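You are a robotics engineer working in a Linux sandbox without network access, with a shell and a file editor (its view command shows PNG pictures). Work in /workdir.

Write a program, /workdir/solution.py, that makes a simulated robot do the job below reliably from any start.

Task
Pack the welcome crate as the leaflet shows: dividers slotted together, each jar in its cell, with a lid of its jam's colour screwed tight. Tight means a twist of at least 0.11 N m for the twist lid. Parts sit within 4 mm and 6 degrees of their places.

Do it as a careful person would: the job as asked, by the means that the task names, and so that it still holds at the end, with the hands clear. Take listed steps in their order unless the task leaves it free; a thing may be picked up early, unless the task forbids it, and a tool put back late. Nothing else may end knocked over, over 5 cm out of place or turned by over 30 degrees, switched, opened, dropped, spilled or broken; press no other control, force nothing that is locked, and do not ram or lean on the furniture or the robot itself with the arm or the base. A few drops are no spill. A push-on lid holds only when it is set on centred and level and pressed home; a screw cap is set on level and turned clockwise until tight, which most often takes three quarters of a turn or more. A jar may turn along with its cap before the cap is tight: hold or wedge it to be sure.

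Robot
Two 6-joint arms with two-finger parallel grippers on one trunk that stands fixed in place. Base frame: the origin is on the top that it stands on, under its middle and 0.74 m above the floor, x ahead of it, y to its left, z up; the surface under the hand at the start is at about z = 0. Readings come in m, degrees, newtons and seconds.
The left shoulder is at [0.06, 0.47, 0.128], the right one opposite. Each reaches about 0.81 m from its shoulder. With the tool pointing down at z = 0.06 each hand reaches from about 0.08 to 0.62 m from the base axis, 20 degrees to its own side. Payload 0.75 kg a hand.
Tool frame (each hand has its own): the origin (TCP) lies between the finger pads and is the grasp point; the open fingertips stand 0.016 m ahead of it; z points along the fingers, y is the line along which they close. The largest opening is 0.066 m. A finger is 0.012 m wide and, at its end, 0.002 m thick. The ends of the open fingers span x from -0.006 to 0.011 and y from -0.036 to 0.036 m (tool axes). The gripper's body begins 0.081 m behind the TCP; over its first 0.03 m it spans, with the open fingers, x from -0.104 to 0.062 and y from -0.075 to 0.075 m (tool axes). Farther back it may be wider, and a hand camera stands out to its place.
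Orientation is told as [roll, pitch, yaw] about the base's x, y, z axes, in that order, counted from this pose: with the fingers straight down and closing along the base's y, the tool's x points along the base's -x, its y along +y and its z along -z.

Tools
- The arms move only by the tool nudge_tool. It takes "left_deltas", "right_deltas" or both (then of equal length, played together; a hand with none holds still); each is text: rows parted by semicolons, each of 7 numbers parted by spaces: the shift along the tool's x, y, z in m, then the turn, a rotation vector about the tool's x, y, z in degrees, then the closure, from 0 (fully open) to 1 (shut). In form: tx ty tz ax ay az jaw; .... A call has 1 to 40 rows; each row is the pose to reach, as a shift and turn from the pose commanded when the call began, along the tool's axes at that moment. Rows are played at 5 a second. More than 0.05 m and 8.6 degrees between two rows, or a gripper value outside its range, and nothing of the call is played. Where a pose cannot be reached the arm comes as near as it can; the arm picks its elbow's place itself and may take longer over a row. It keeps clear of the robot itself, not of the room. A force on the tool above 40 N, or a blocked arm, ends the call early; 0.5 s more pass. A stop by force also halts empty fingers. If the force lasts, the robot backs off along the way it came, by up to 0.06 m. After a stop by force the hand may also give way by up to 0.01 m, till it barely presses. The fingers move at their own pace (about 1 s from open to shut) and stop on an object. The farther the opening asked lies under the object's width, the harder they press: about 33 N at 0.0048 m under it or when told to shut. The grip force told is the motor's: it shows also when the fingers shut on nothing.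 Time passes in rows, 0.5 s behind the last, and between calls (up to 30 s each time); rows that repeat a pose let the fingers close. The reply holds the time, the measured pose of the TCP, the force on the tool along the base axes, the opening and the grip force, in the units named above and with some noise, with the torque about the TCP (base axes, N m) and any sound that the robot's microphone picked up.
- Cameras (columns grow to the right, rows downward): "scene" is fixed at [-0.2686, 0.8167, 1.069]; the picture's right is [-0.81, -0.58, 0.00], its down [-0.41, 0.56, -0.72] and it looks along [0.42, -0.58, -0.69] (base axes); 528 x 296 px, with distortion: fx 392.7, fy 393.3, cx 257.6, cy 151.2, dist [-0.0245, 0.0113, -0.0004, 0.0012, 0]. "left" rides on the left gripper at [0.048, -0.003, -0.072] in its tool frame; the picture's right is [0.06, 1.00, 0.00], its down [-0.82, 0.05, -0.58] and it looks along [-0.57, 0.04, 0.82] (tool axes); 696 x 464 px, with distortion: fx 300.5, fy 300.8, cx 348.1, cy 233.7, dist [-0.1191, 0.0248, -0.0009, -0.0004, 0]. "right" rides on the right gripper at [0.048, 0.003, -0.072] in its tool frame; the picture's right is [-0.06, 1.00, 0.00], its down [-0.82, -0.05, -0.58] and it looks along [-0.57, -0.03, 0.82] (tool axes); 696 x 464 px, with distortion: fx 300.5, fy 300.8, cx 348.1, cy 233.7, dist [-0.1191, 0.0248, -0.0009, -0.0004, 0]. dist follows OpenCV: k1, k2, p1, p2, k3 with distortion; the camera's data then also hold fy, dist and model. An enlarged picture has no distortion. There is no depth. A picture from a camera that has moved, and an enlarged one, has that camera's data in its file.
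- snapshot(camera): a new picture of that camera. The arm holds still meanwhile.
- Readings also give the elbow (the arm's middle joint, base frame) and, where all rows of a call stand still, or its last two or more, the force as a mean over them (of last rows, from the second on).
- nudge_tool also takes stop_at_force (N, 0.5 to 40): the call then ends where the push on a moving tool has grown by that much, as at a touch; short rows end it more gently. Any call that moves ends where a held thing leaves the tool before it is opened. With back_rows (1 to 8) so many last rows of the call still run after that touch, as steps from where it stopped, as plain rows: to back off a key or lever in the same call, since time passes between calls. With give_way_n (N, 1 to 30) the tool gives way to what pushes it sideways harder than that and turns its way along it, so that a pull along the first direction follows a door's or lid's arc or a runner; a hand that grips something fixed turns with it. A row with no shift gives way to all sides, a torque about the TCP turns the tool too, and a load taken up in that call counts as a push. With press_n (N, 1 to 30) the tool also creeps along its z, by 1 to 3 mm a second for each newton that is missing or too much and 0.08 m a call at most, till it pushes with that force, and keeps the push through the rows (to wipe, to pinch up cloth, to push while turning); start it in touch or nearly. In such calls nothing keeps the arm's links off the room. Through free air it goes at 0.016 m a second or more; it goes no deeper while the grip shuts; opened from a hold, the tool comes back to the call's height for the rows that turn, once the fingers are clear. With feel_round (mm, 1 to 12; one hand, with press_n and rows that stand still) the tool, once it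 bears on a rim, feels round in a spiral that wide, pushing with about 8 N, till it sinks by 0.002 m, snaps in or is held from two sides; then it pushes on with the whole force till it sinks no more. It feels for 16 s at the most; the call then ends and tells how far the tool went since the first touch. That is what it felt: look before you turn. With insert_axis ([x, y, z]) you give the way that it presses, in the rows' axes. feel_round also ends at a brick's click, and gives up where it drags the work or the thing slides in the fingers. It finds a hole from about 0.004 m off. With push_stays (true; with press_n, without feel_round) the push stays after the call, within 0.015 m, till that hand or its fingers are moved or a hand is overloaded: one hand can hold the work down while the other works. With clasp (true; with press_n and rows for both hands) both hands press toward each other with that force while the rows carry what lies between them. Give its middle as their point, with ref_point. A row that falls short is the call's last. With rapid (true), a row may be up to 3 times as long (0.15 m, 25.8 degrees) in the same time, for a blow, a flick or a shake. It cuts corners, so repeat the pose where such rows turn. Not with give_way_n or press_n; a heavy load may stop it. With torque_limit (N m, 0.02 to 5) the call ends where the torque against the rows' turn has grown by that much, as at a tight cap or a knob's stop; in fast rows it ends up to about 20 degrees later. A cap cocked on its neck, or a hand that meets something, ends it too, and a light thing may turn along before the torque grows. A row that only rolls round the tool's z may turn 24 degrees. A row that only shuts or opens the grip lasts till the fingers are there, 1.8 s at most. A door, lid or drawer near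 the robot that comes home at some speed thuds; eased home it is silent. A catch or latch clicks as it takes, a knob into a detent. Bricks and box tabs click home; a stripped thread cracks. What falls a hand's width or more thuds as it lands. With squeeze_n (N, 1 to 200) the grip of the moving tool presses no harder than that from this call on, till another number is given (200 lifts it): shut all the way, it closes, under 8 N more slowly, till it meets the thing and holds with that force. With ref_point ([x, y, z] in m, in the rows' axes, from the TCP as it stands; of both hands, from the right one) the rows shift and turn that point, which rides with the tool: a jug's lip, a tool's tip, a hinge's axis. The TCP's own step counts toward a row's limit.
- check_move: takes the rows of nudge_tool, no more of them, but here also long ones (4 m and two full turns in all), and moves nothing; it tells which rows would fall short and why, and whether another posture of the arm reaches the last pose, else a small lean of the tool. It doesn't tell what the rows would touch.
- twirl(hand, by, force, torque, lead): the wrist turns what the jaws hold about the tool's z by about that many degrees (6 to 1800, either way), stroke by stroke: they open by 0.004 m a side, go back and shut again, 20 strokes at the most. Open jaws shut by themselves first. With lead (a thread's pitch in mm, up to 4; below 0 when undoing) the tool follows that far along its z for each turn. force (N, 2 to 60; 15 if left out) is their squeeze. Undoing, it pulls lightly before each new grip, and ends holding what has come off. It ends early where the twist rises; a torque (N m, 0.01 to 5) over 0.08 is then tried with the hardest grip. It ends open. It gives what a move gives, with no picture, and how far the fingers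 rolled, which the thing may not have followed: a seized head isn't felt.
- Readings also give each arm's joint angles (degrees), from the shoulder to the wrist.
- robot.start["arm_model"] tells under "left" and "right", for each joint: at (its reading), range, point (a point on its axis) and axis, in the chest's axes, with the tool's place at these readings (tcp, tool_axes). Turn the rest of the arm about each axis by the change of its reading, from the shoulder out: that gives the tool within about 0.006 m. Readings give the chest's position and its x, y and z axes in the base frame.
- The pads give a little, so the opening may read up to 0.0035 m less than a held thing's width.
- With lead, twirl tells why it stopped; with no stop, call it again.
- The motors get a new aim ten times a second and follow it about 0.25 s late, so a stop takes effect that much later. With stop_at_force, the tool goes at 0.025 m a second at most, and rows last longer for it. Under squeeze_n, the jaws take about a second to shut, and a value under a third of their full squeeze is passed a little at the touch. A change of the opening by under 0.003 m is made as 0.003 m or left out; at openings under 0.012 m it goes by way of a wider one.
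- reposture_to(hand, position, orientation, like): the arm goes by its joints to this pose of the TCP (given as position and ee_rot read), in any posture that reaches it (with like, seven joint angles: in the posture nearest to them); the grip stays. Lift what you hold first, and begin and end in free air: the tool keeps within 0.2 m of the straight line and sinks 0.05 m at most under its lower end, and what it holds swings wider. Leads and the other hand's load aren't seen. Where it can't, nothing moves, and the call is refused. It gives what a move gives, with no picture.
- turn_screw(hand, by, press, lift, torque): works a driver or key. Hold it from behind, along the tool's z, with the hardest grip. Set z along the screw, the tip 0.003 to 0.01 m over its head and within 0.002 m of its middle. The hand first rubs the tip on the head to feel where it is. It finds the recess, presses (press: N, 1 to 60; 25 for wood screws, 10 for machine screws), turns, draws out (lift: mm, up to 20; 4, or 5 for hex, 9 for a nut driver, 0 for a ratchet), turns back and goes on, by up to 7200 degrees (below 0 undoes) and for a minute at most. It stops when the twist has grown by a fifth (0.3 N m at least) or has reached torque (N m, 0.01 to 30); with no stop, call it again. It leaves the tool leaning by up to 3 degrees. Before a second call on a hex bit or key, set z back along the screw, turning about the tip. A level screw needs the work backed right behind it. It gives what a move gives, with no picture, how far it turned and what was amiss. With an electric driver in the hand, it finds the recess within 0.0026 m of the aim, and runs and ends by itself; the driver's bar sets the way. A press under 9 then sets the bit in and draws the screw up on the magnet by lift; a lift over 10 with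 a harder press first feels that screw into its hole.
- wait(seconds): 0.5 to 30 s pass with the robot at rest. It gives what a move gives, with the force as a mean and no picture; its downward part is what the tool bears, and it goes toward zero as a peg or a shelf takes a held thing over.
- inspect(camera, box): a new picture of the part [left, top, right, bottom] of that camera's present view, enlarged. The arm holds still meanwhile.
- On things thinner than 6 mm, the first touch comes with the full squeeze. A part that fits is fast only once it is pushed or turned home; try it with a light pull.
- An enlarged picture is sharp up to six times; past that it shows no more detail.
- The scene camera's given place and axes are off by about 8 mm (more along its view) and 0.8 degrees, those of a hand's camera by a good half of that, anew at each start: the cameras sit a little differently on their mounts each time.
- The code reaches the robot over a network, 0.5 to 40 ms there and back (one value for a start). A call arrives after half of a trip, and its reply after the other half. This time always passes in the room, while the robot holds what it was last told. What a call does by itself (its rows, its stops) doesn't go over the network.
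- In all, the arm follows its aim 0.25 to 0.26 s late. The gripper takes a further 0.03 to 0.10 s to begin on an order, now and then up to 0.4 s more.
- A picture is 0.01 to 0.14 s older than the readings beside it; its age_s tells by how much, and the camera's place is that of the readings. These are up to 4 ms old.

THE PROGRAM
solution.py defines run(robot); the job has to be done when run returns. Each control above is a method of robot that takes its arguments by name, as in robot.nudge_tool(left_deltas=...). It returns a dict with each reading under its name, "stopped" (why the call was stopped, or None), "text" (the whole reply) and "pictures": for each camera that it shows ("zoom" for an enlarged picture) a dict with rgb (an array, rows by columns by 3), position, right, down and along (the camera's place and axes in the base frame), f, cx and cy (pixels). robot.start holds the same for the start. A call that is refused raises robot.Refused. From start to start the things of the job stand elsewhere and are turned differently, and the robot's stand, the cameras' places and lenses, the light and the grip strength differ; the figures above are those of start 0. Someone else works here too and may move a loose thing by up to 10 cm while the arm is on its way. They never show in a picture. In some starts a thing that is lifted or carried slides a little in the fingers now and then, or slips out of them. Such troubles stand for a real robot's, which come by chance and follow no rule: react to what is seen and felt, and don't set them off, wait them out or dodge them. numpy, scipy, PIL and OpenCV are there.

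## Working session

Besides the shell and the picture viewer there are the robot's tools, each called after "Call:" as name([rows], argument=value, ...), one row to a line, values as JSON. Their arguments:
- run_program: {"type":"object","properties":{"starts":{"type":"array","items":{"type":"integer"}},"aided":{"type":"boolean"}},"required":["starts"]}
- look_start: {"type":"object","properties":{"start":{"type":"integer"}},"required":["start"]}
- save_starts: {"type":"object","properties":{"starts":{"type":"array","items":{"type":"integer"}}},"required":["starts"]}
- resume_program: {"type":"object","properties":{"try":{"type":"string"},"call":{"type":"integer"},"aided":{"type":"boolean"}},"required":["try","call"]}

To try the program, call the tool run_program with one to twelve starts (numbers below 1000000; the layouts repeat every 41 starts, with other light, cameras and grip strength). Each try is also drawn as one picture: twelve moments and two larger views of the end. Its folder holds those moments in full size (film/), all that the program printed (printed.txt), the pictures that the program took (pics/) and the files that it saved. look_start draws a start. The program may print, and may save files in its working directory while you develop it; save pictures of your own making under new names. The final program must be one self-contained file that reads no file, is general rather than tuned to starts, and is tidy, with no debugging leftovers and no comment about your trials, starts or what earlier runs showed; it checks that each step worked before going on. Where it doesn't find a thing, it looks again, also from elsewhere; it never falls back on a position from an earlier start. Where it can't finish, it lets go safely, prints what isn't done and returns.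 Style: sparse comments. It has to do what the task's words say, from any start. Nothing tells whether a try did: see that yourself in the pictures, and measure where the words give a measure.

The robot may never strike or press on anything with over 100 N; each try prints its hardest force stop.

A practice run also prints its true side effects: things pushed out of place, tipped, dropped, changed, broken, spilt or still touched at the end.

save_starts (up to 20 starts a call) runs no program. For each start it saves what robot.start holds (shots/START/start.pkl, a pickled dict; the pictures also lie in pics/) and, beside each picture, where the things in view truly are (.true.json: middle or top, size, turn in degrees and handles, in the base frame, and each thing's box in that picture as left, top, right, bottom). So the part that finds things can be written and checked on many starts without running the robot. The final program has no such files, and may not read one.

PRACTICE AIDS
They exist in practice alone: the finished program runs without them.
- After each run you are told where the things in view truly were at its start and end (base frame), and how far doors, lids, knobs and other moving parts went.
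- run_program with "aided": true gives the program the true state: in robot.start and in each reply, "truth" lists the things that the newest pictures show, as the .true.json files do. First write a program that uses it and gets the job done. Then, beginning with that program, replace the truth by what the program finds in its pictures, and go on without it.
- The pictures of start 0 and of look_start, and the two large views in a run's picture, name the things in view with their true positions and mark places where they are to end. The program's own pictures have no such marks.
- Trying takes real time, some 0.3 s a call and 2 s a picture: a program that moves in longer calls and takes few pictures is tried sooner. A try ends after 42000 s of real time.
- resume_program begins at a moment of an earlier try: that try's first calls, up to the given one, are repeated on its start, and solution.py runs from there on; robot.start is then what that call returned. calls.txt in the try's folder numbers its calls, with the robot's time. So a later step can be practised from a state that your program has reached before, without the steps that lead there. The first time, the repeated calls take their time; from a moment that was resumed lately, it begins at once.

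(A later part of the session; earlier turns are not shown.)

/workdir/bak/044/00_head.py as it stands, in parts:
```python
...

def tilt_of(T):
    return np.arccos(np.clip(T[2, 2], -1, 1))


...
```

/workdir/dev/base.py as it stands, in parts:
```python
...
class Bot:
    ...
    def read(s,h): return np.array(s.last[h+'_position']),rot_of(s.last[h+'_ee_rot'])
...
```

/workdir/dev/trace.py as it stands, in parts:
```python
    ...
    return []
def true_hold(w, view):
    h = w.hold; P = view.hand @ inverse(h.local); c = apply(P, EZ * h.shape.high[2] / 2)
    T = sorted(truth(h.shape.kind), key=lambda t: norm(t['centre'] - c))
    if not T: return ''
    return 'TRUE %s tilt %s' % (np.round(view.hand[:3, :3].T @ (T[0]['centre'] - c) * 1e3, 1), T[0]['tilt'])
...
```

```bash
cd /workdir && python - <<'E'
s=open('dev/trace.py').read()
if 'def tilt_of' not in s:
    s=s.replace("def true_hold","def tilt_of(T):\n    return np.arccos(np.clip(T[2, 2], -1, 1))\ndef true_hold",1)
    open('dev/trace.py','w').write(s)
E
mkdir -p bak/050 && cp src/*.py bak/050/
cat runs/050_start141/notes.txt | cut -c1-230; echo; cat runs/050_start152/notes.txt | cut -c1-230
```

```text
[45] leaflet 0.9942225 [0.64 0.01] [array([-0.11, -0.06]), array([0.23, 0.13])]
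[45] ===== long divider t 74.4
[45] stage [ 0.32 -0.1   0.  ] 94.64302047976969 [47.31] ('right', array([ 0.26, -0.04]), np.float64(-175.35697952023034), 0)
[49] measure crate 1.00 0.52 [ 0.4  -0.24 -0.32] -0.1064168296194528 doubt [0.13 0.47 0.07]
[53] measure crate 1.00 0.42 [-0.35 -0.36  0.07] -0.058947990308081955 doubt [0.06 0.53 0.06]
[54]   lower [-0.87 -1.43 -0.59] Fz 4.1
[55]   lower [-0.8  -1.12  0.22] Fz 5.1
[56]   lower [-0.52 -1.01  0.93] Fz 6.1
[57]   settled 1.0 [0.29 0.08 0.53] elbow 99
[59] grab crate right 0 [-0.29  0.02 -0.53] width 7.3
[61]   settled 1.0 [-0.3  -0.54  0.19] elbow 98
[67] measure crate 0.98 0.87 [-0.79 -0.61  0.07] 0.5728742137803686 doubt [0.08 0.07 0.05]
[71] measure rack 0.94 0.72 [ 1.15  0.29 -0.52] 0.05516156696874038 doubt [0.13 0.11 0.05]
[75] measure rack 0.95 0.64 [ 0.6   0.23 -0.35] -0.062061512271491384 doubt [0.1  0.09 0.04]
[76]   lower [-1.04 -0.48 -3.24] Fz 5.6
[77]   lower [-0.82 -0.18 -1.95] Fz 4.4
[78]   lower [-1.4  -0.47 -2.65] Fz 4.9
[80]   settled 1.0 [-0.4   0.22 -0.15] elbow 72
[82] grab divider right 0 [ 0.91 -0.11  0.86] width 5.0
[87] measure crate 1.00 0.32 [-0.    0.06  0.03] 0.035294664414828675 doubt [7.98 0.56 0.1 ]
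[90] measure crate 0.98 0.66 [0.31 0.06 0.13] -0.043259385383024644 doubt [0.08 0.08 0.05]
[92]   settled 1.0 [-0.15  0.03 -0.08] elbow 80
[93]   lower [-0.17  0.31  0.97] Fz 6.9
[94]   lower [-0.17 -0.86  0.69] Fz -0.6
[95]   lower [-0.72 -0.57  2.72] Fz 1.5
[96]   lower [-0.99  0.45  7.15] Fz 5.1
[97]   lower [-0.1   1.38  6.3 ] Fz 6.1
[98] TROUBLE long divider the divider did not go home 
[98] ===== long divider t 176.1
[98] stage [ 0.26 -0.04  0.  ] -176.00915936077433 [2.5] None
[101] measure crate 1.00 0.19 [ 0.1  -1.36 -0.02] -0.2271305806637409 doubt [7.98 1.08 0.22]
[104] measure crate 0.98 0.66 [-0.28 -1.4   0.24] 1.0876532301607501e-05 doubt [0.08 0.08 0.05]
[106]   lower [0.09 0.16 0.89] Fz 6.4
[107]   lower [-0.07 -0.04  2.35] Fz 16.4
[108]   lower [-0.04  0.24  9.29] Fz 23.5
[109]   lower [0.06 0.34 9.29] Fz 16.4
[110] rests 16.178290269894536
[115] Traceback (most recent call last):
  File "solution.py", line 2514, in run
    try: _inner(_T)
         ~~~~~~^^^^
  File "solution.py", line 2452, in run
    packer.pack()
    ~~~~~~~~~~~^^
  File "solution.py", line 2435, in pack
    failures += not self.attempt(name, self.advance, name, *step)
                    ~~~~~~~~~~~~^^^^^^^^^^^^^^^^^^^^^^^^^^^^^^^^^
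  File "solution.py", line 2413, in attempt
    step(*arguments)
    ~~~~^^^^^^^^^^^^
  File "solution.py", line 2428, in advance
    step(*arguments)
    ~~~~^^^^^^^^^^^^
  File "solution.py", line 2323, in pack_divider
    self.unchecked = self.hold, self.insert_divider(place)
                                ~~~~~~~~~~~~~~~~~~~^^^^^^^
  File "solution.py", line 2025, in insert_divider
    self.show_divider()
    ~~~~~~~~~~~~~~~~~^^
  File "solution.py", line 2016, in show_divider
    d = difference(best.pose, T); note("shown", best.agrees, best.seen, d[:3] * 1e3, d[4] / DEG, best.doubt[[0, 2]] * 1e3, "TRUE", [(np.subtract(t["centre"], apply(best.pose, EZ * 0.019)) * 1e3, t["tilt"], tilt_of(best.pose) / DEG
                                                                                                                                                                                                              ^^^^^^^
NameError: name 'tilt_of' is not defined


[46] leaflet 0.8828509 [0.64 0.21] [array([ 0.46, -0.18]), array([-0.38, -0.15])]
[46] ===== long divider t 75.0
[50] search right [ 0.52 -0.59  0.25] 29.5734693466544
[53] search right [ 0.4  -0.81  0.25] 21.85771685847353
[58] search left [0.31 0.72 0.25] 9.184999897363927
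[58] stage [0.31 0.14 0.  ] -8.866642104909339 [51.46] ('left', array([0.26, 0.04]), np.float64(-8.866642104909339), 0)
[62] measure crate 1.00 0.45 [-0.25  0.52 -0.02] 0.0924994710476171 doubt [0.42 0.2  0.07]
[66] measure crate 1.00 0.35 [0.06 0.41 0.2 ] 0.11902723286624384 doubt [0.6  0.21 0.07]
[67]   lower [-0.18  0.11  0.21] Fz 5.4
[68]   lower [-0.16 -0.17  1.02] Fz 6.1
[69]   lower [ 0.23 -0.29  0.69] Fz 5.9
[69]   settled 1.0 [ 0.23 -0.29  0.69] elbow 112
[71] grab crate left 0 [-0.4  -0.31  0.01] width 7.6
[72]   settled 1.0 [ 1.19  1.61 -0.31] elbow 100
[78] measure crate 1.00 0.85 [-0.11  0.24 -0.73] -0.17325781195997614 doubt [0.09 0.06 0.05]
[84] measure rack 0.97 0.62 [ 0.66  2.36 -0.6 ] -0.05902688258457708 doubt [0.22 0.38 0.05]
[88] measure rack 0.98 0.48 [ 0.13  2.16 -0.54] -0.03614685764030364 doubt [0.21 0.49 0.05]
[89]   lower [-0.35 -1.33 -1.71] Fz 6.1
[90]   lower [-1.47 -0.84 -1.69] Fz 6.2
[91]   lower [-0.79 -0.11 -1.51] Fz 4.8
[92]   settled 1.0 [-0.06 -0.17  0.24] elbow 64
[94] grab divider right 0 [ 0.08  0.17 -0.12] width 5.3
[98] measure crate 1.00 0.29 [ 0.03  0.26 -0.19] -0.22443332849200617 doubt [7.92 1.15 0.11]
[101] measure crate 1.00 0.62 [ 0.35  0.25 -0.01] -0.19908895555984565 doubt [0.08 0.07 0.05]
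[103]   settled 1.0 [0.16 0.19 0.04] elbow 51
[104]   lower [-0.17 -0.96 -2.87] Fz 1.2
[105]   lower [ 1.33 -1.92 -1.15] Fz 1.3
[106]   lower [ 0.31 -0.62 -0.72] Fz -4.2
[107]   lower [ 0.19 -0.32 -1.94] Fz -3.7
[108]   lower [ 0.49 -0.7  -0.81] Fz 2.5
[109]   lower [ 0.07 -0.81 -0.43] Fz 5.8
[110]   lower [-0.06 -0.71 -1.65] Fz 5.3
[111]   lower [-0.08 -0.61 -1.65] Fz 5.0
[114] measure crate 0.77 0.16 [ 4.66 -0.28 -0.15] -0.11527739521705634 doubt [0.76 0.19 0.2 ]
[114] seat [ 2.6  -0.35 -0.18] F [7.0, 17.8, 15.2]
[117] ===== checking the last part t 218.2
[120] measure crate 1.00 0.87 [-1.    0.52 -0.38] 0.057982651712823616 doubt [0.08 0.06 0.05]
[122]   settled 1.0 [ 0.11  0.15 -1.12] elbow 49
[123]   lower [-0.58 -0.49 -0.57] Fz 4.3
[124]   lower [ 0.34 -0.87 -2.31] Fz 3.8
[125]   lower [-0.65 -0.51 -1.92] Fz 6.2
[126]   lower [ 0.54 -0.48 -0.5 ] Fz 1.5
[127]   lower [ 0.02 -0.   -0.34] Fz 5.9
[128]   lower [-0.09 -0.3   2.35] Fz 4.5
[130] pressed [-0.09 -0.2   0.94] F [5.5, 15.9, 12.7] TRUE der(0,0,25 y0)
[134] measure crate 1.00 0.86 [-0.47  0.36 -0.12] 0.05034878804910538 doubt [0.08 0.06 0.04]
[134] divider top 0.9144736842105263 [-0.01 -0.05  0.11]
[134] done TRUE der(0,0,25 y0)
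[134] ===== short divider t 243.0
[138] measure rack 1.00 0.55 [ 0.61  1.12 -0.73] -0.0006276450066050609 doubt [0.19 0.26 0.09]
[142] measure rack 1.00 0.48 [-0.42  0.63  0.01] -0.10577118524417879 doubt [0.18 0.23 0.07]
[143]   lower [-0.69 -0.24 -2.65] Fz 5.7
[144]   lower [-0.12 -0.91 -1.76] Fz 4.6
[145]   lower [-0.15 -1.08 -1.58] Fz 6.3
[146]   settled 1.0 [-0.08  0.02 -0.91] elbow 73
[148] grab divider right 0 [-0.71 -0.25  1.1 ] width 5.3
[152] measure crate 1.00 0.30 [-0.07 -0.   -0.2 ] 0.024284076439457136 doubt [1.16 7.91 0.12]
[156] measure crate 1.00 0.62 [-0.07  0.37  0.03] -0.04833067076548337 doubt [0.08 0.07 0.05]
[158]   settled 1.0 [-0.37 -0.38  0.8 ] elbow 51
[159]   lower [-0.71 -1.19 -2.46] Fz 5.5
[160]   lower [-0.07 -0.84  0.29] Fz 1.5
[161]   lower [ 0.08 -1.19 -0.98] Fz -3.7
[162]   lower [-0.15 -1.48 -2.14] Fz -3.4
[163]   lower [ 0.35 -1.18 -3.  ] Fz 5.8
[164]   lower [ 0.04 -0.39  0.87] Fz 4.0
[165]   lower [-0.17 -0.7  -0.84] Fz 5.3
[166]   lower [-0.48 -1.61 -1.84] Fz 11.8
[169] measure crate 1.00 0.09 [0.67 0.99 0.02] -0.5553938221260434 doubt [0.81 1.65 0.3 ]
[169] seat [ 0.4  -2.58  0.16] F [7.1, 23.1, 14.5]
[172] ===== checking the last part t 286.1
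[175] measure crate 1.00 0.87 [-0.16  0.89 -0.22] 0.2022877980338474 doubt [0.08 0.06 0.04]
[177]   settled 1.0 [ 0.49 -0.24 -0.04] elbow 51
[178]   lower [-0.7  -0.99 -3.98] Fz 1.7
[179]   lower [ 0.8  -0.76 -1.02] Fz 5.3
[180]   lower [-0.3  -0.9  -1.74] Fz 5.6
[181]   lower [-0.22 -0.51  2.03] Fz 6.3
[182]   lower [ 0.27 -0.7  -1.54] Fz 6.4
[183]   lower [ 0.16 -0.51  0.95] Fz 13.8
[184] pressed [ 0.16 -0.51  0.85] F [1.4, 5.4, 10.2] TRUE der(-1,-0,25 y0) der(30,0,25 y0)
[188] measure crate 1.00 0.87 [-0.14 -0.07 -0.19] 0.032001614195478846 doubt [0.08 0.06 0.05]
[188] divider top 1.0 [ 0.25 -0.04 -0.15]
[188] done TRUE der(-1,-0,25 y0) der(30,0,25 y0)
[188] ===== short divider t 303.1
[192] measure rack 1.00 0.68 [-0.08  0.1  -0.36] -0.05707436906196717 doubt [0.19 0.61 0.11]
[196] measure rack 1.00 0.68 [-0.11  0.4  -0.49] -0.0031649095315687617 doubt [0.22 0.8  0.08]
[197]   lower [ 0.32 -0.41 -1.12] Fz 6.5
[198]   lower [ 0.55 -0.06 -0.25] Fz 5.9
[199]   lower [ 0.11 -0.82 -1.24] Fz 6.5
[200]   settled 1.0 [-0.02 -0.32 -0.98] elbow 84
[202] grab divider right 0 [-0.18 -0.19  0.88] width 5.3
[208] measure crate 0.98 0.30 [ 0.31 -0.06  0.28] 0.0029941634398294777 doubt [1.1  7.92 0.12]
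[212] measure crate 1.00 0.62 [-0.2   0.41 -0.05] 0.011900858359261114 doubt [0.08 0.07 0.05]
[219]   settled 1.6 [-0.38  0.77  0.68] elbow 67
[220]   lower [-0.44 -1.25 -1.49] Fz 5.5
[221]   lower [0.53 0.32 0.05] Fz -0.4
[222]   lower [ 0.33 -0.08 -1.58] Fz -2.6
[223]   lower [ 0.06 -0.18 -1.62] Fz -2.2
[224]   lower [-0.46 -0.3  -0.94] Fz 7.6
[225]   lower [-0.3  -0.5   0.72] Fz 8.1
[226]   lower [-0.22 -0.1   0.42] Fz 6.8
[227]   lower [-0.07  0.    0.3 ] Fz 7.3
[231] measure crate 0.93 0.09 [ 1.72 14.01 -0.37] 1.176387352887519 doubt [0.76 1.83 0.3 ]
[231] seat [-0.39 12.08  0.64] F [0.5, 0.4, 9.1]
[232] TROUBLE short divider the divider did not go home 
[232] ===== short divider t 366.6
[232] stage [0.25 0.03 0.  ] -9.074941091838204 [12.14] None
[237] measure crate 0.77 0.08 [ 0.36 -0.06  0.01] 0.4332710099259143 doubt [2.07 7.89 0.97]
[240] poor fit crate 0.4608695652173913 0.6182795698924731
[240] measure crate 0.99 0.59 [ -1.87 -10.38   0.09] -0.08504508486103514 doubt [0.08 0.08 0.05]
[242]   lower [-0.09 -0.62 -1.11] Fz -5.3
[243]   lower [-0.58 -0.25 -2.01] Fz 4.0
[244]   lower [-0.49 -0.05 -0.54] Fz 1.9
[245]   lower [-0.39 -0.05  0.57] Fz 6.1
[247] rests 1.2520370846738071
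[252] Traceback (most recent call last):
  File "solution.py", line 2514, in run
    try: _inner(_T)
         ~~~~~~^^^^
  File "solution.py", line 2452, in run
    packer.pack()
    ~~~~~~~~~~~^^
  File "solution.py", line 2435, in pack
    failures += not self.attempt(name, self.advance, name, *step)
                    ~~~~~~~~~~~~^^^^^^^^^^^^^^^^^^^^^^^^^^^^^^^^^
  File "solution.py", line 2413, in attempt
    step(*arguments)
    ~~~~^^^^^^^^^^^^
  File "solution.py", line 2428, in advance
    step(*arguments)
    ~~~~^^^^^^^^^^^^
  File "solution.py", line 2323, in pack_divider
    self.unchecked = self.hold, self.insert_divider(place)
                                ~~~~~~~~~~~~~~~~~~~^^^^^^^
  File "solution.py", line 2025, in insert_divider
    self.show_divider()
    ~~~~~~~~~~~~~~~~~^^
  File "solution.py", line 2016, in show_divider
    d = difference(best.pose, T); note("shown", best.agrees, best.seen, d[:3] * 1e3, d[4] / DEG, best.doubt[[0, 2]] * 1e3, "TRUE", [(np.subtract(t["centre"], apply(best.pose, EZ * 0.019)) * 1e3, t["tilt"], tilt_of(best.pose) / DEG
                                                                                                                                                                                                              ^^^^^^^
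NameError: name 'tilt_of' is not defined
```

```bash
cd /workdir && cat src/70_handling.py
```

```text
# ---------------------------------------------------------------- taking and setting down

GRIP_WIDTH = {"jar": (38, 46), "tipped jar": (47, 55), "lid": (44, 51), "divider": (2, 8), "crate": (4, 10)}
RELEASE = {"jar": 0.054, "tipped jar": OPEN, "lid": 0.055, "divider": 0.022, "crate": 0.03}
IN_HAND = np.array([3 * MM, 1 * MM, 2.5 * MM, 1 * DEG, 3 * DEG, 1 * DEG])
IN_PLANE = np.array([15 * MM, 0.3 * MM, 15 * MM, 0.1 * DEG, 15 * DEG, 0.1 * DEG])
IN_GUIDES = np.array([1 * MM, 1 * MM, 0.5 * MM, 0.2 * DEG, 0.2 * DEG, 3 * DEG])
IN_CELL = np.array([3 * MM, 3 * MM, 1 * MM, 0.3 * DEG, 0.3 * DEG, 1])
LAG, SLIDE, GUIDED = 3.5 * MM, 20 * MM, {"jar": 12 * MM, "divider": 24 * MM}
SEEKING = np.array([(0, 0, 0), (0, 1, 0), (0, -1, 0), (1, 0, 0), (-1, 0, 0)]) * MM
SEATED_LID, THREAD = FLOOR + JAR_HEIGHT - 6 * MM, MM / (130 * DEG)
TIGHT_TOP = FLOOR + JAR_HEIGHT + 3.5 * MM
JAR_TOP = np.r_[ring(JAR_RADIUS, 0.044)[0], ring(JAR_RADIUS, 0.054)[0], ring(LID_RADIUS, TIGHT_TOP)[0]]
SNUG, TIGHT = 0.06, ((3, 0.18), (6, 0.145), (9, 0.115))


class Handler(Planner):
    """The single moves of the job, each aimed by a fresh look."""

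    def __init__(self, robot):
        super().__init__(robot)
        self.free_twist = dict.fromkeys(self.arms, 0.08)

    def lower(self, arm, poses):
        """Go down through the poses one by one; False where something holds the hand back."""
        for T in poses:
            for _ in range(2):
                if not arm.follow([T]):
                    return False
                note("  lower", difference(arm.hand, T)[:3] * 1e3, "Fz", arm.value("force")[2])  #D
                if arm.hand[2, 3] - T[2, 3] < LAG:
                    break
            else:
                return False
        return True

    def touch_down(self, arm):
        """Sink until what the hand holds bears on something."""
        for _ in range(3):
            before = arm.hand
            if not arm.press([before] * 2, 4) or before[2, 3] - arm.hand[2, 3] < 0.7 * MM:
                break

    def rub_in(self, arm, goal):
        """Bear down lightly over goal and move from side to side; where the hand sinks, go on down."""
        level = raised(goal, arm.hand[2, 3] - goal[2, 3])
        for offset in SEEKING[1:] * 2:
            if not arm.follow([shifted(level, rz(yaw_and_swing(goal[:3, :3])[0]) @ offset)] * 2, -EZ * 5):
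                return
            note("  rub", level[:3, :3].T @ difference(arm.hand, level)[:3] * 1e3, "F", arm.value("force"))  #D
            if level[2, 3] - arm.hand[2, 3] > 2.5 * MM:
                self.lower(arm, line(arm.hand, raised(arm.hand, goal[2, 3] - arm.hand[2, 3]), 0.008))
                return

    def withdraw(self, arm, height):
        arm.follow(arm.rising(arm.hand, height))

    def locate(self, arm, thing):
        """Look from where the hand is, and from above if that tells too little."""
        before, back = thing.pose, arm.hand
        view = self.picture(arm)
        found = self.measure(view, thing)
        if found is None or thing.sightings[-1].doubt[:2].max() > 1.2 * MM:
            if not thing.shape.period:
                thing.missed += 1
                if thing.missed > 2 or shows_gone(view, thing):
                    self.lose(thing)
                raise Trouble(f"the {thing.colour} {thing.kind} does not show where it was")
            found = self.overview(arm, thing)[1]
            if apart(found, before) < 0.012:
                self.travel(arm, back)
        if norm(difference(found, before) * [1, 1, 0, 0, 0, 0.1]) > 0.012:
            raise Trouble(f"the {thing.kind} has been moved")
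        return found

    def grab(self, thing, grasp, kind, seat=np.eye(4)):
        """Close the fingers on a thing, or on its part at seat; the pose of what they hold."""
        arm, local = grasp.arm, seat @ grasp.local
        self.tried.append(thing.pose @ local)
        self.make_way_for(arm)
        arm.jaw = 1 - grasp.opening / OPEN
        self.travel(arm, arm.within_reach(backed(thing.pose @ local, 0.08)))
        arm.follow(line(arm.hand, backed(self.locate(arm, thing) @ local, 0.035)))
        T = self.locate(arm, thing)
        if self.lower(arm, [backed(T @ local, depth) for depth in (0.024, 0.012, 0)]):
            arm.settle(T @ local)
            arm.grip(0)
            note("grab", kind, arm.name, grasp.lean, difference(T @ local, arm.hand)[:3] * 1e3, "width %.1f" % (arm.width * 1e3))  #D
            if GRIP_WIDTH[kind][0] < arm.width / MM < GRIP_WIDTH[kind][1]:
                return T @ seat
            arm.grip(grasp.opening)
        arm.follow(line(arm.hand, backed(arm.hand, 0.04)))
        raise Trouble(f"the fingers missed the {kind}")

    def lift(self, grasp, shape, T, height):
        arm = grasp.arm
        held = inverse(arm.hand) @ T
        held[1, 3] -= apply(held, grasp.point * [0, 0, 1])[1]
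        grasp.shape, self.hold = shape, grasp
        arm.held_width, arm.load = arm.width, 1.8 * ("jar" in shape.kind)
        self.holding(held)
        arm.follow([arm.within_reach(P) for P in line(arm.hand, raised(arm.hand, height), 0.01)])
        if shape.kind == "lid":
            self.follow_lid(self.picture(arm))

    def holding(self, held):
        self.hold.local = inverse(held)
        self.hold.arm.carried = apply(held, bulk(self.hold.shape))

    def follow_lid(self, view):
        """Keep track of a held lid, which may shift in the fingers; whether the picture shows it."""
        for depth in (0, 5 * MM, -5 * MM):
            guess = raised(inverse(self.hold.local), depth)
            sighting = Sighting(view.moved_to(np.eye(4)), self.hold.shape, guess, IN_HAND, 3 * MM)
            d = difference(sighting.pose, inverse(self.hold.local)); note("in hand", "%.2f %.2f" % (sighting.agrees, sighting.seen), d[:3] * 1e3, d[3:] / DEG, "w %.1f" % (view.opening * 1e3), true_hold(self, view))  #D
            if sighting.agrees > 0.55:
                self.holding(sighting.pose)
                return True
        return False

    def find_dropped_divider(self):
        """Look whether it has fallen back into its slot."""
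        rack, slot = self.only("rack"), 1 - len(self.contents.dividers)
        single = Rack({slot: DIVIDER_PLACES[len(self.contents.dividers)][0]})
        for arm in sorted(self.arms, key=lambda arm: norm(arm.shoulder - rack.place)):
            for T in self.overview_poses(arm, rack)[:2]:
                arm.jaw = 0.0
                self.travel(arm, T)
                sighting = Sighting(self.picture(arm), single, rack.pose, NEARBY, 8 * MM)
                note("dropped", sighting.agrees, sighting.seen, rack.miss(sighting.pose) * [1e3, 1e3, 1e3, 57, 57, 57])  #D
                if sighting.agrees > 0.6 and apart(sighting.pose, rack.pose) < 0.015:
                    return self.stock.holds.update(single.holds)
        raise Trouble("a divider has been dropped")

    def take_divider(self, place):
        if len(self.stock.holds) + len(self.contents.dividers) < len(DIVIDER_PLACES):
            self.find_dropped_divider()
        slot = max(self.stock.holds)
        shape, rack = Divider(self.stock.holds[slot]), self.only("rack")
        for grasp in self.divider_grasps(slot):
            T = rack.pose @ in_slot(slot) @ grasp.local
            if (self.placements(grasp, shape, self.crate.pose @ place, [self.crate], 0.07)
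                    and self.allowed(grasp.arm, [backed(T, 0.06), T])):
                T = self.grab(rack, grasp, "divider", in_slot(slot))
                del self.stock.holds[slot]
                self.world.move(rack, rack.pose)
                return self.lift(grasp, shape, T, 0.05)
        raise Trouble("no hand can bring the divider to the crate")

    def take(self, thing, grasp):
        T = self.grab(thing, grasp, thing.kind)
        self.world.retire(thing)
        self.room.vacate(thing.place)
        self.lift(grasp, thing.shape, T, 0.025)

    def take_tipped(self, thing):
        grasp = self.tipped_grasp(thing)
        self.take(thing, grasp)
        if grasp.lean:
            grasp.shape, grasp.local = Jar(thing.colour), inverse(TippedJar.upright) @ grasp.local

    def let_go(self, height=0.03):
        arm = self.hold.arm
        arm.empty()
        arm.grip(max(RELEASE[self.hold.shape.kind], arm.width + 7.5 * MM))
        self.hold = None
        self.withdraw(arm, height)

    def held_pose(self):
        return self.hold.arm.hand @ inverse(self.hold.local)

    def rests_at(self, height):
        """The held thing bears on something this high, which tells how deep it lies in the fingers."""
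        excess = self.held_pose()[2, 3] - height
        note("rests", excess * 1e3)  #D
        if abs(excess) < SLIDE:
            self.holding(inverse(self.hold.arm.hand) @ raised(self.held_pose(), -excess))

    def set_aside(self, takers, crate_way=()):
        """Stand the held thing on a free spot of the table."""
        hold, arm = self.hold, self.hold.arm
        T = self.spare_place(hold, hold.shape, takers, crate_way=crate_way)[0]
        if T is None:
            raise Trouble(f"there is no room to put the {hold.shape.kind} down")
        self.room.forget(T[:3, 3], 0.04, 1)
        T = self.placement(hold, hold.shape, T, (), 0.025)
        self.travel(arm, raised(T @ hold.local, 0.025))
        if hold.shape.kind == "lid":
            self.follow_lid(self.picture(arm))
        self.lower(arm, [raised(T @ hold.local, height) for height in (0.016, 0.008, 0.002)])
        self.touch_down(arm)
        if self.held_pose()[2, 3] > 8 * MM:
            raise Trouble("something is in the way on the table")
        self.world.things.append(Thing(hold.shape, self.held_pose()))
        self.let_go()

    def drag(self, grasp, goal):
        """Slide the crate over the table by one of its walls."""
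        arm, crate = grasp.arm, self.crate
        T = self.grab(crate, grasp, "crate")
        local = inverse(T) @ arm.hand
        if arm.follow([P @ local for P in line(T, goal, 0.008)]):
            arm.settle(goal @ local, 2 * MM, 2 * MM)
        T = arm.hand @ inverse(local)
        self.room.vacate(crate.place, 0.11)
        self.world.move(crate, flat(*T[:2, 3], yaw_of(T)))
        arm.grip(RELEASE["crate"])
        self.withdraw(arm, 0.04)
        arm.jaw = 0.0
        self.overview(arm, crate)

    def hover(self, place, rise, height):
        """Bring the held thing over its place in the crate; that place, as seen from there."""
        hold, arm, crate = self.hold, self.hold.arm, self.crate
        local = inverse(crate.pose) @ self.placement(hold, hold.shape, crate.pose @ place, [crate], rise)
        self.tried.append(crate.pose @ local @ hold.local)
        self.travel(arm, arm.within_reach(raised(self.tried[-1], height)))
        return self.locate(arm, crate) @ local

    def guided(self):
        """Whether the held thing is so deep in the crate that it can be let go."""
        return self.held_pose()[2, 3] < FLOOR + GUIDED[self.hold.shape.kind]

    def confirm_seat(self, place):
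        """Let go if the held thing has reached its place."""
        hold, arm, crate = self.hold, self.hold.arm, self.crate
        if self.guided():
            self.touch_down(arm)
            view = self.picture(arm)
            self.world.move(crate, crate.pose)
            found = self.measure(view, crate)
            seat = inverse(crate.pose if found is None else found) @ self.held_pose()
            note("seat", (seat - place)[:3, 3] * 1e3, "F", arm.value("force"))  #D
            if apart(seat, place) < 8 * MM:
                return self.let_go(0.05)
        hold.knocks += 1
        self.withdraw(arm, 0.08 - self.held_pose()[2, 3])
        raise Trouble(f"the {hold.shape.kind} did not go home")

    def level_divider(self, place):
        """Stand the held divider on a wall: that sets it level and tells how deep it hangs."""
        hold, arm = self.hold, self.hold.arm
        for side in (1, -1):
            rim = pose(np.r_[side * place[:2, 1] * (CRATE_HALF - WALL / 2), CRATE_HEIGHT], place[:3, :3])
            if self.placements(hold, hold.shape, self.crate.pose @ rim, [self.crate], 0.03):
                T = self.hover(rim, 0.03, 0.035) @ hold.local
                self.lower(arm, [raised(T, height * MM) for height in (22, 14, 7, 2)])
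                self.touch_down(arm)
                self.rests_at(CRATE_HEIGHT)
                return self.withdraw(arm, 0.03)

    def show_divider(self):
        """Hold the divider up to the other hand's camera, to see how it lies in the fingers."""
        hold, arm, viewer = self.hold, self.hold.arm, self.free_arms()[0]
        self.travel(arm, self.placement(hold, hold.shape, flat(0.3, 0, 0, 0.13), (), 0) @ hold.local)
        self.parked.discard(viewer)
        viewer.jaw = 0.0
        self.go(viewer, pose((0.3, 0.2 * arm.side, 0.2), hand_down(-arm.side * np.pi / 2, 20 * DEG)))
        view, T = self.picture(viewer), arm.hand @ inverse(hold.planned)
        clear = view.fill(view.open.copy(), apply(arm.hand, finger_sections(0.012).reshape(-1, 3)), 0)
        starts = [T @ pose(hold.point, ry(pitch * DEG)) @ pose(np.array([x, 0, z]) * MM - hold.point)
                  for x, z, pitch in product((-5, 5), (-3, -12), range(-18, 19, 9))]
        best = max((Sighting(view, hold.shape, T, IN_PLANE, 8 * MM, start, clear) for start in starts),
                   key=lambda sighting: sighting.agrees)
        d = difference(best.pose, T); note("shown", best.agrees, best.seen, d[:3] * 1e3, d[4] / DEG, best.doubt[[0, 2]] * 1e3, "TRUE", [(np.subtract(t["centre"], apply(best.pose, EZ * 0.019)) * 1e3, t["tilt"], tilt_of(best.pose) / DEG) for t in truth("divider") if t["centre"][2] > 0.08])  #D
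        if best.agrees > 0.6:
            self.holding(inverse(arm.hand) @ best.pose)

    def insert_divider(self, place):
        """Dip one end in, bring it against the wall, level the divider and slide it down."""
        hold, arm = self.hold, self.hold.arm
        if hold.knocks:
            self.level_divider(place)
            self.show_divider()
        aside = self.crate.pose[:3, :3] @ place[:3, :3] @ SEEKING[max(hold.knocks - 1, 0) % len(SEEKING)] * 2
        seat = shifted(self.hover(place, 0.07, 0.075), aside)

        def at(x, low, high, side):
            slope = ry(side * np.arcsin((high - low) * MM / hold.shape.length))
            return seat @ pose((side * x * MM, 0, (low + high) / 2 * MM - FLOOR), slope) @ hold.local

        dip = hold.shape.length / MM / 10
        side = max((1, -1), key=lambda side: arm.margin(at(-4, 56, 56 + dip, side)))
        first, *entry = [at(*step, side) for step in (
            (-4, 56, 56 + dip), (-4, 41, 41 + dip), (2, 41, 41 + dip), (2, 41, 41 + dip / 2), (2, 40, 40))]
        descent = [at(2, height, height, side) for height in (32, 24, 16, 8)]
        arm.follow(line(arm.hand, first))
        arm.settle(first)
        try:
            if self.lower(arm, entry) and not self.lower(arm, descent) and not self.guided():
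                self.rub_in(arm, descent[-1])
            self.confirm_seat(place)
        except Slipped:
            self.let_go(0.05)
        return place @ flat(0, 0, np.pi * (seat[:3, 0] @ (self.crate.pose @ place)[:3, 0] < 0))

    def press_home(self, grasp, seat):
        """Press on the middle of a divider with the shut fingers; its pose in the crate after that."""
        arm, R = grasp.arm, grasp.planned[:3, :3]
        tips = finger_sections(0)[:, 0].reshape(-1, 3) @ R.T
        for share in (0, 1 / 3, 1):
            spot = np.r_[grasp.point[:2] * share - tips[:, :2].mean(0), DIVIDER_HEIGHT - tips[:, 2].min()]
            local = seat @ pose(spot, R)
            if np.isfinite(self.rate(arm, self.crate.pose @ local, hand_points(0), [self.crate], 0.045)):
                break
        arm.jaw = 0.0
        T = self.overview(arm, self.crate)[1] @ local
        arm.jaw = 1.0
        self.travel(arm, raised(T, 0.045))
        arm.settle(raised(T, 0.042), upright=2 * MM)
        if not self.lower(arm, line(raised(T, 0.042), T, 0.007)):
            self.rub_in(arm, T)
        self.touch_down(arm)
        height = arm.hand[2, 3] - T[2, 3]
        note("pressed", difference(arm.hand, T)[:3] * 1e3, "F", arm.value("force"), true_crate())  #D
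        self.withdraw(arm, 0.025)
        return raised(seat, height * (height > LAG))

    def insert_jar(self, cell):
        hold, arm = self.hold, self.hold.arm
        place = flat(*cell, 0, FLOOR)
        seat = self.hover(place, 0.05, 0.075) @ hold.local
        for offset in SEEKING * (2 + hold.knocks % 2 * 2):
            T = shifted(seat, self.crate.pose[:3, :3] @ offset)
            arm.follow(line(arm.hand, raised(T, 0.048)))
            arm.settle(raised(T, 0.048), upright=2 * MM)
            self.lower(arm, [raised(T, height * MM) for height in (40, 32, 22, 11, 2)])
            if self.guided():
                break
            self.withdraw(arm, FLOOR + 0.048 - self.held_pose()[2, 3])
        self.confirm_seat(place)
        return place

    def aim_lid(self, cell, roll):
        """Look past the held lid at its jar; the pose in which the lid rests on the neck."""
        hold, arm = self.hold, self.hold.arm
        jar = self.crate.pose @ flat(*cell, 0, FLOOR)
        yaw = arm.heading(jar[:3, 3]) - roll - yaw_and_swing(hold.local[:3, :3])[0]
        points = np.r_[hand_points(arm.width), arm.carried]
        for extra in np.array([0, 70, 140]) * DEG:
            above = flat(*jar[:2, 3], yaw - extra, SEATED_LID + 0.05) @ hold.local
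            looks = [arm.within_reach(above @ pose((-0.018, side * 0.058, 0))) for side in (1, -1)]
            looks = [(min(arm.margin(T), self.gap([T], points) * 5), T) for T in looks]
            for _, T in sorted((look for look in looks if look[0] > DEG), key=lambda look: -look[0]):
                self.travel(arm, T)
                view = self.picture(arm)
                self.follow_lid(view)
                sighting = in_cell(view, Jar(jam_of(cell)), jar)
                if sighting.agrees > 0.7 and sighting.doubt[:2].max() < 1.2 * MM:
                    seat = flat(*apply(sighting.pose, EZ * JAR_HEIGHT)[:2], yaw, SEATED_LID)
                    return shifted(seat, SEEKING[hold.knocks % len(SEEKING)] * 1.5)
            self.overview(arm, self.crate)
            if apart(jar, self.crate.pose @ flat(*cell)) > 4 * MM:
                break
        raise Trouble("the jar does not show where it was")

    def set_on_neck(self, seat):
        hold, arm = self.hold, self.hold.arm
        arm.settle(raised(seat @ hold.local, 0.013), upright=2 * MM)
        self.lower(arm, [raised(seat @ hold.local, height * MM) for height in (8, 4, 0)])
        arm.press([seat @ hold.local] * 2, 4)
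        if self.held_pose()[2, 3] > SEATED_LID + LAG:
            allowance = 4.5 * MM if self.follow_lid(self.picture(arm)) else 9 * MM
            if self.held_pose()[2, 3] > SEATED_LID + allowance:
                hold.knocks += 1
                self.withdraw(arm, 0.03)
                raise Trouble("the lid did not go onto the neck")
        note("lid on", difference(self.held_pose(), seat)[:3] * 1e3, true_cell(self, apply(inverse(self.crate.pose), seat[:3, 3])[:2]))  #D
        if self.held_pose()[2, 3] > SEATED_LID + 2 * MM:
            self.rests_at(SEATED_LID)

    def screw_on(self, cell):
        """Set the lid on its jar and run it down, short of tight; its place in the crate and the angle."""
        hold, arm = self.hold, self.hold.arm
        first, last = self.free_rolls(arm, apply(self.crate.pose, (*cell, 0.083)))
        first = max(first, min(-132 * DEG, last - 255 * DEG))
        seat = self.aim_lid(cell, first)
        arm.follow(line(arm.hand, raised(seat @ hold.local, 0.013)))
        turns, twists = np.arange(6 * DEG, min(last - first, 255 * DEG), 6 * DEG), []
        with suppress(Slipped):
            self.set_on_neck(seat)
            for angles in np.array_split(turns, 6):
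                moved = arm.press([seat @ flat(0, 0, -a, -a * THREAD) @ hold.local for a in angles], 5)
                twists.append(arm.twist())
                note("  run %.0f twist %.3f" % (angles[-1] / DEG, twists[-1]), arm.value("ft_torque")[2], difference(self.held_pose(), seat)[:3] * 1e3, "Fz", arm.value("force")[2], true_cell(self, cell))  #D
                if not moved or twists[-1] > twists[0] + 0.07:
                    break
        self.free_twist[arm] = min(np.median(twists or 0.08), 0.08)
        self.let_go(SEATED_LID + 0.02 - self.held_pose()[2, 3])
        return apply(inverse(self.crate.pose), seat[:3, 3]), turns[-1] * len(twists) / 6

    def tighten(self, arm, centre, done):
        """Bear on the lid with the fingertips, so that the jar stays put, and twist it tight."""
        point = apply(self.crate.pose, centre) * [1, 1, 0] + EZ * (TIGHT_TOP + TIP)
        first, last = self.free_rolls(arm, point)
        first, force, twists = max(first, last - 200 * DEG), 12, []
        start = rolled_to(arm, point, first)
        for _ in range(6):
            arm.jaw = 1 - 0.037 / OPEN
            if apart(arm.hand, start) > 0.02 or arm.adrift:
                self.travel(arm, raised(start, 0.016))
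            arm.follow(arm.arc(arm.hand, raised(start, 0.016)))
            arm.settle(raised(start, 0.009), upright=2 * MM)
            arm.follow([raised(start, 3 * MM), start])
            moved, roll = arm.press([start] * 2, force), first
            note("top", difference(arm.hand, start)[:3] * 1e3, "Fz", arm.value("force")[2], "w %.1f" % (arm.width * 1e3))  #D
            on_top = abs(arm.hand[2, 3] - point[2]) < 4.5 * MM
            while moved and on_top and roll < last - 7 * DEG and not is_tight(twists):
                step = min((24 if done < 230 * DEG and not twists else 8) * DEG, last - roll)
                moved = arm.press([rolled_to(arm, point, roll + step * k / 2) for k in (1, 2, 2)], force)
                if moved:
                    roll, done = roll + step, done + step
                    twists.append(arm.twist() - self.free_twist[arm])
                    note("  tighten %.0f twist %.3f" % (done / DEG, twists[-1]), arm.value("ft_torque")[2], difference(arm.hand, start)[:3] * 1e3, "Fz", arm.value("force")[2], force, true_cell(self, apply(inverse(self.crate.pose), point)[:2]))  #D
                    if np.mean(twists[-2:]) < SNUG:
                        twists = []
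                    if len(twists) > 2 and abs(arm.value("force")[2]) < 25:
                        force += 2 * (force < 15)
            self.withdraw(arm, 0.02)
            if is_tight(twists):
                return
            force = np.clip(force + (2 if moved else -3), 9, 18)
        raise Trouble("the lid would not go tight")

    def find_lid(self, arm, cell):
        """Where in the crate the lid on this cell's jar lies; None if it is not there."""
        arm.jaw, centre = 0.0, None
        for choice in range(4):
            view, crate = self.overview(arm, self.crate, choice)
            offset = lid_offset(view, crate, cell, 0.5)
            if offset is not None:
                return np.r_[cell + offset, 0]
            if sits_at(view, Lid(jam_of(cell)), crate @ flat(*cell)):
                centre = np.r_[cell, 0]
        return centre

    def measure_packing(self):
        """How far each closed jar is from the middle of its cell, and how far each short divider is turned."""
        arm = min(self.arms, key=lambda arm: (arm in self.parked, norm(arm.shoulder - self.crate.place)))
        arm.jaw, offsets, skews = 0.0, {}, {}
        for choice in range(4):
            view, crate = self.overview(arm, self.crate, choice)
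            clear = view.clear.copy()
            for cell in self.contents.lids:
                offset = lid_offset(view, crate, cell, 0.6 - 0.05 * choice)
                if offset is not None:
                    offsets.setdefault(cell, offset)
                view.fill(clear, apply(crate @ flat(*cell + offsets.get(cell, np.zeros(2))), JAR_TOP), 0)
            for _, place in DIVIDER_PLACES[1:]:
                skew = divider_skew(view, crate @ place, clear)
                if skew is not None:
                    skews.setdefault(np.sign(place[0, 3]), skew)
            note("offsets", *[offsets[cell] * 1e3 if cell in offsets else None for cell in sorted(self.contents.lids)], [round(float(v) * 57.3, 1) for v in skews.values()], true_crate())  #D
            if len(offsets) == len(self.contents.lids) and (len(skews) == 2 or choice == 3):
                return offsets, skews
        raise Trouble("not every lid shows in its place")

    def slide_jar(self, cell, offset, goal):
        """Move a closed jar by its lid, from one offset in its cell to another."""
        seat = flat(*cell + offset, 0, TIGHT_TOP - LID_HEIGHT)
        grasp = self.packed_grasp(seat, goal - offset)
        T = self.grab(self.crate, grasp, "lid", seat) @ flat(*goal - offset) @ grasp.local
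        grasp.arm.settle(raised(T, grasp.arm.hand[2, 3] - T[2, 3]), upright=2 * MM)
        note("centred", grasp.arm.name, grasp.lean, difference(grasp.arm.hand, T)[:3] * 1e3, "F", grasp.arm.value("force"))  #D
        grasp.arm.grip(grasp.opening)
        self.withdraw(grasp.arm, 0.025)


def is_tight(twists):
    """Whether a turn has met a high twist; the more steps in a row met some, the less will do."""
    return any(len(twists) >= steps and np.mean(twists[-steps // 3 - 2:]) > twist for steps, twist in TIGHT)


def jam_of(cell):
    return next(jam for jam in JAMS if cell in CELLS[jam])


def in_cell(view, jar, guess):
    return Sighting(view, jar, guess, IN_CELL, 4 * MM, clear=view.clear)


def lid_offset(view, crate, cell, agreement):
    seat = crate @ flat(*cell, 0, TIGHT_TOP - LID_HEIGHT)
    sighting = Sighting(view, PackedLid(jam_of(cell)), seat, IN_CELL * [1, 1, 0.3, 1, 1, 1], 5 * MM)
    if sighting.agrees > agreement and sighting.seen > 0.5:
        return apply(inverse(seat), sighting.pose[:3, 3])[:2]
    return None


def divider_skew(view, T, clear):
    sightings = [Sighting(view, DividerTop(SHORT), T, IN_GUIDES, 2 * MM, T @ flat(0, 0, yaw * DEG), clear)
                 for yaw in (0, -4, 4, -7, 7)]
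    best = max(sightings, key=lambda sighting: sighting.agrees * sighting.seen)
    return difference(best.pose, T)[5] if best.agrees > 0.5 and best.doubt[5] < 0.6 * DEG else None


def sits_at(view, shape, T):
    """Whether the picture shows this part packed, at T."""
    if shape.kind == "lid":
        rim = apply(T, ring(0.02, FLOOR + JAR_HEIGHT - T[2, 3])[0])
        shown = view.shows(rim)
        note("lid covers", view.likeness(shape.look, view.pixels(rim))[shown].mean())  #D
        return shown.sum() > 16 and view.likeness(shape.look, view.pixels(rim))[shown].mean() > 0.5
    if shape.kind == "jar":
        sighting = in_cell(view, shape, T)
        shown = sighting.agrees > 0.6 or shape.confirmed(view, sighting.pose)
    else:
        sighting = Sighting(view, DividerTop(shape.length), T, IN_GUIDES, 3 * MM)
        note("divider top", sighting.agrees, difference(sighting.pose, T)[[0, 1, 5]] * [1e3, 1e3, 57])  #D
        shown = sighting.agrees > 0.45 and abs(difference(sighting.pose, T)[5]) < 6 * DEG
    return shown and apart(sighting.pose, T) < 4.5 * MM
```

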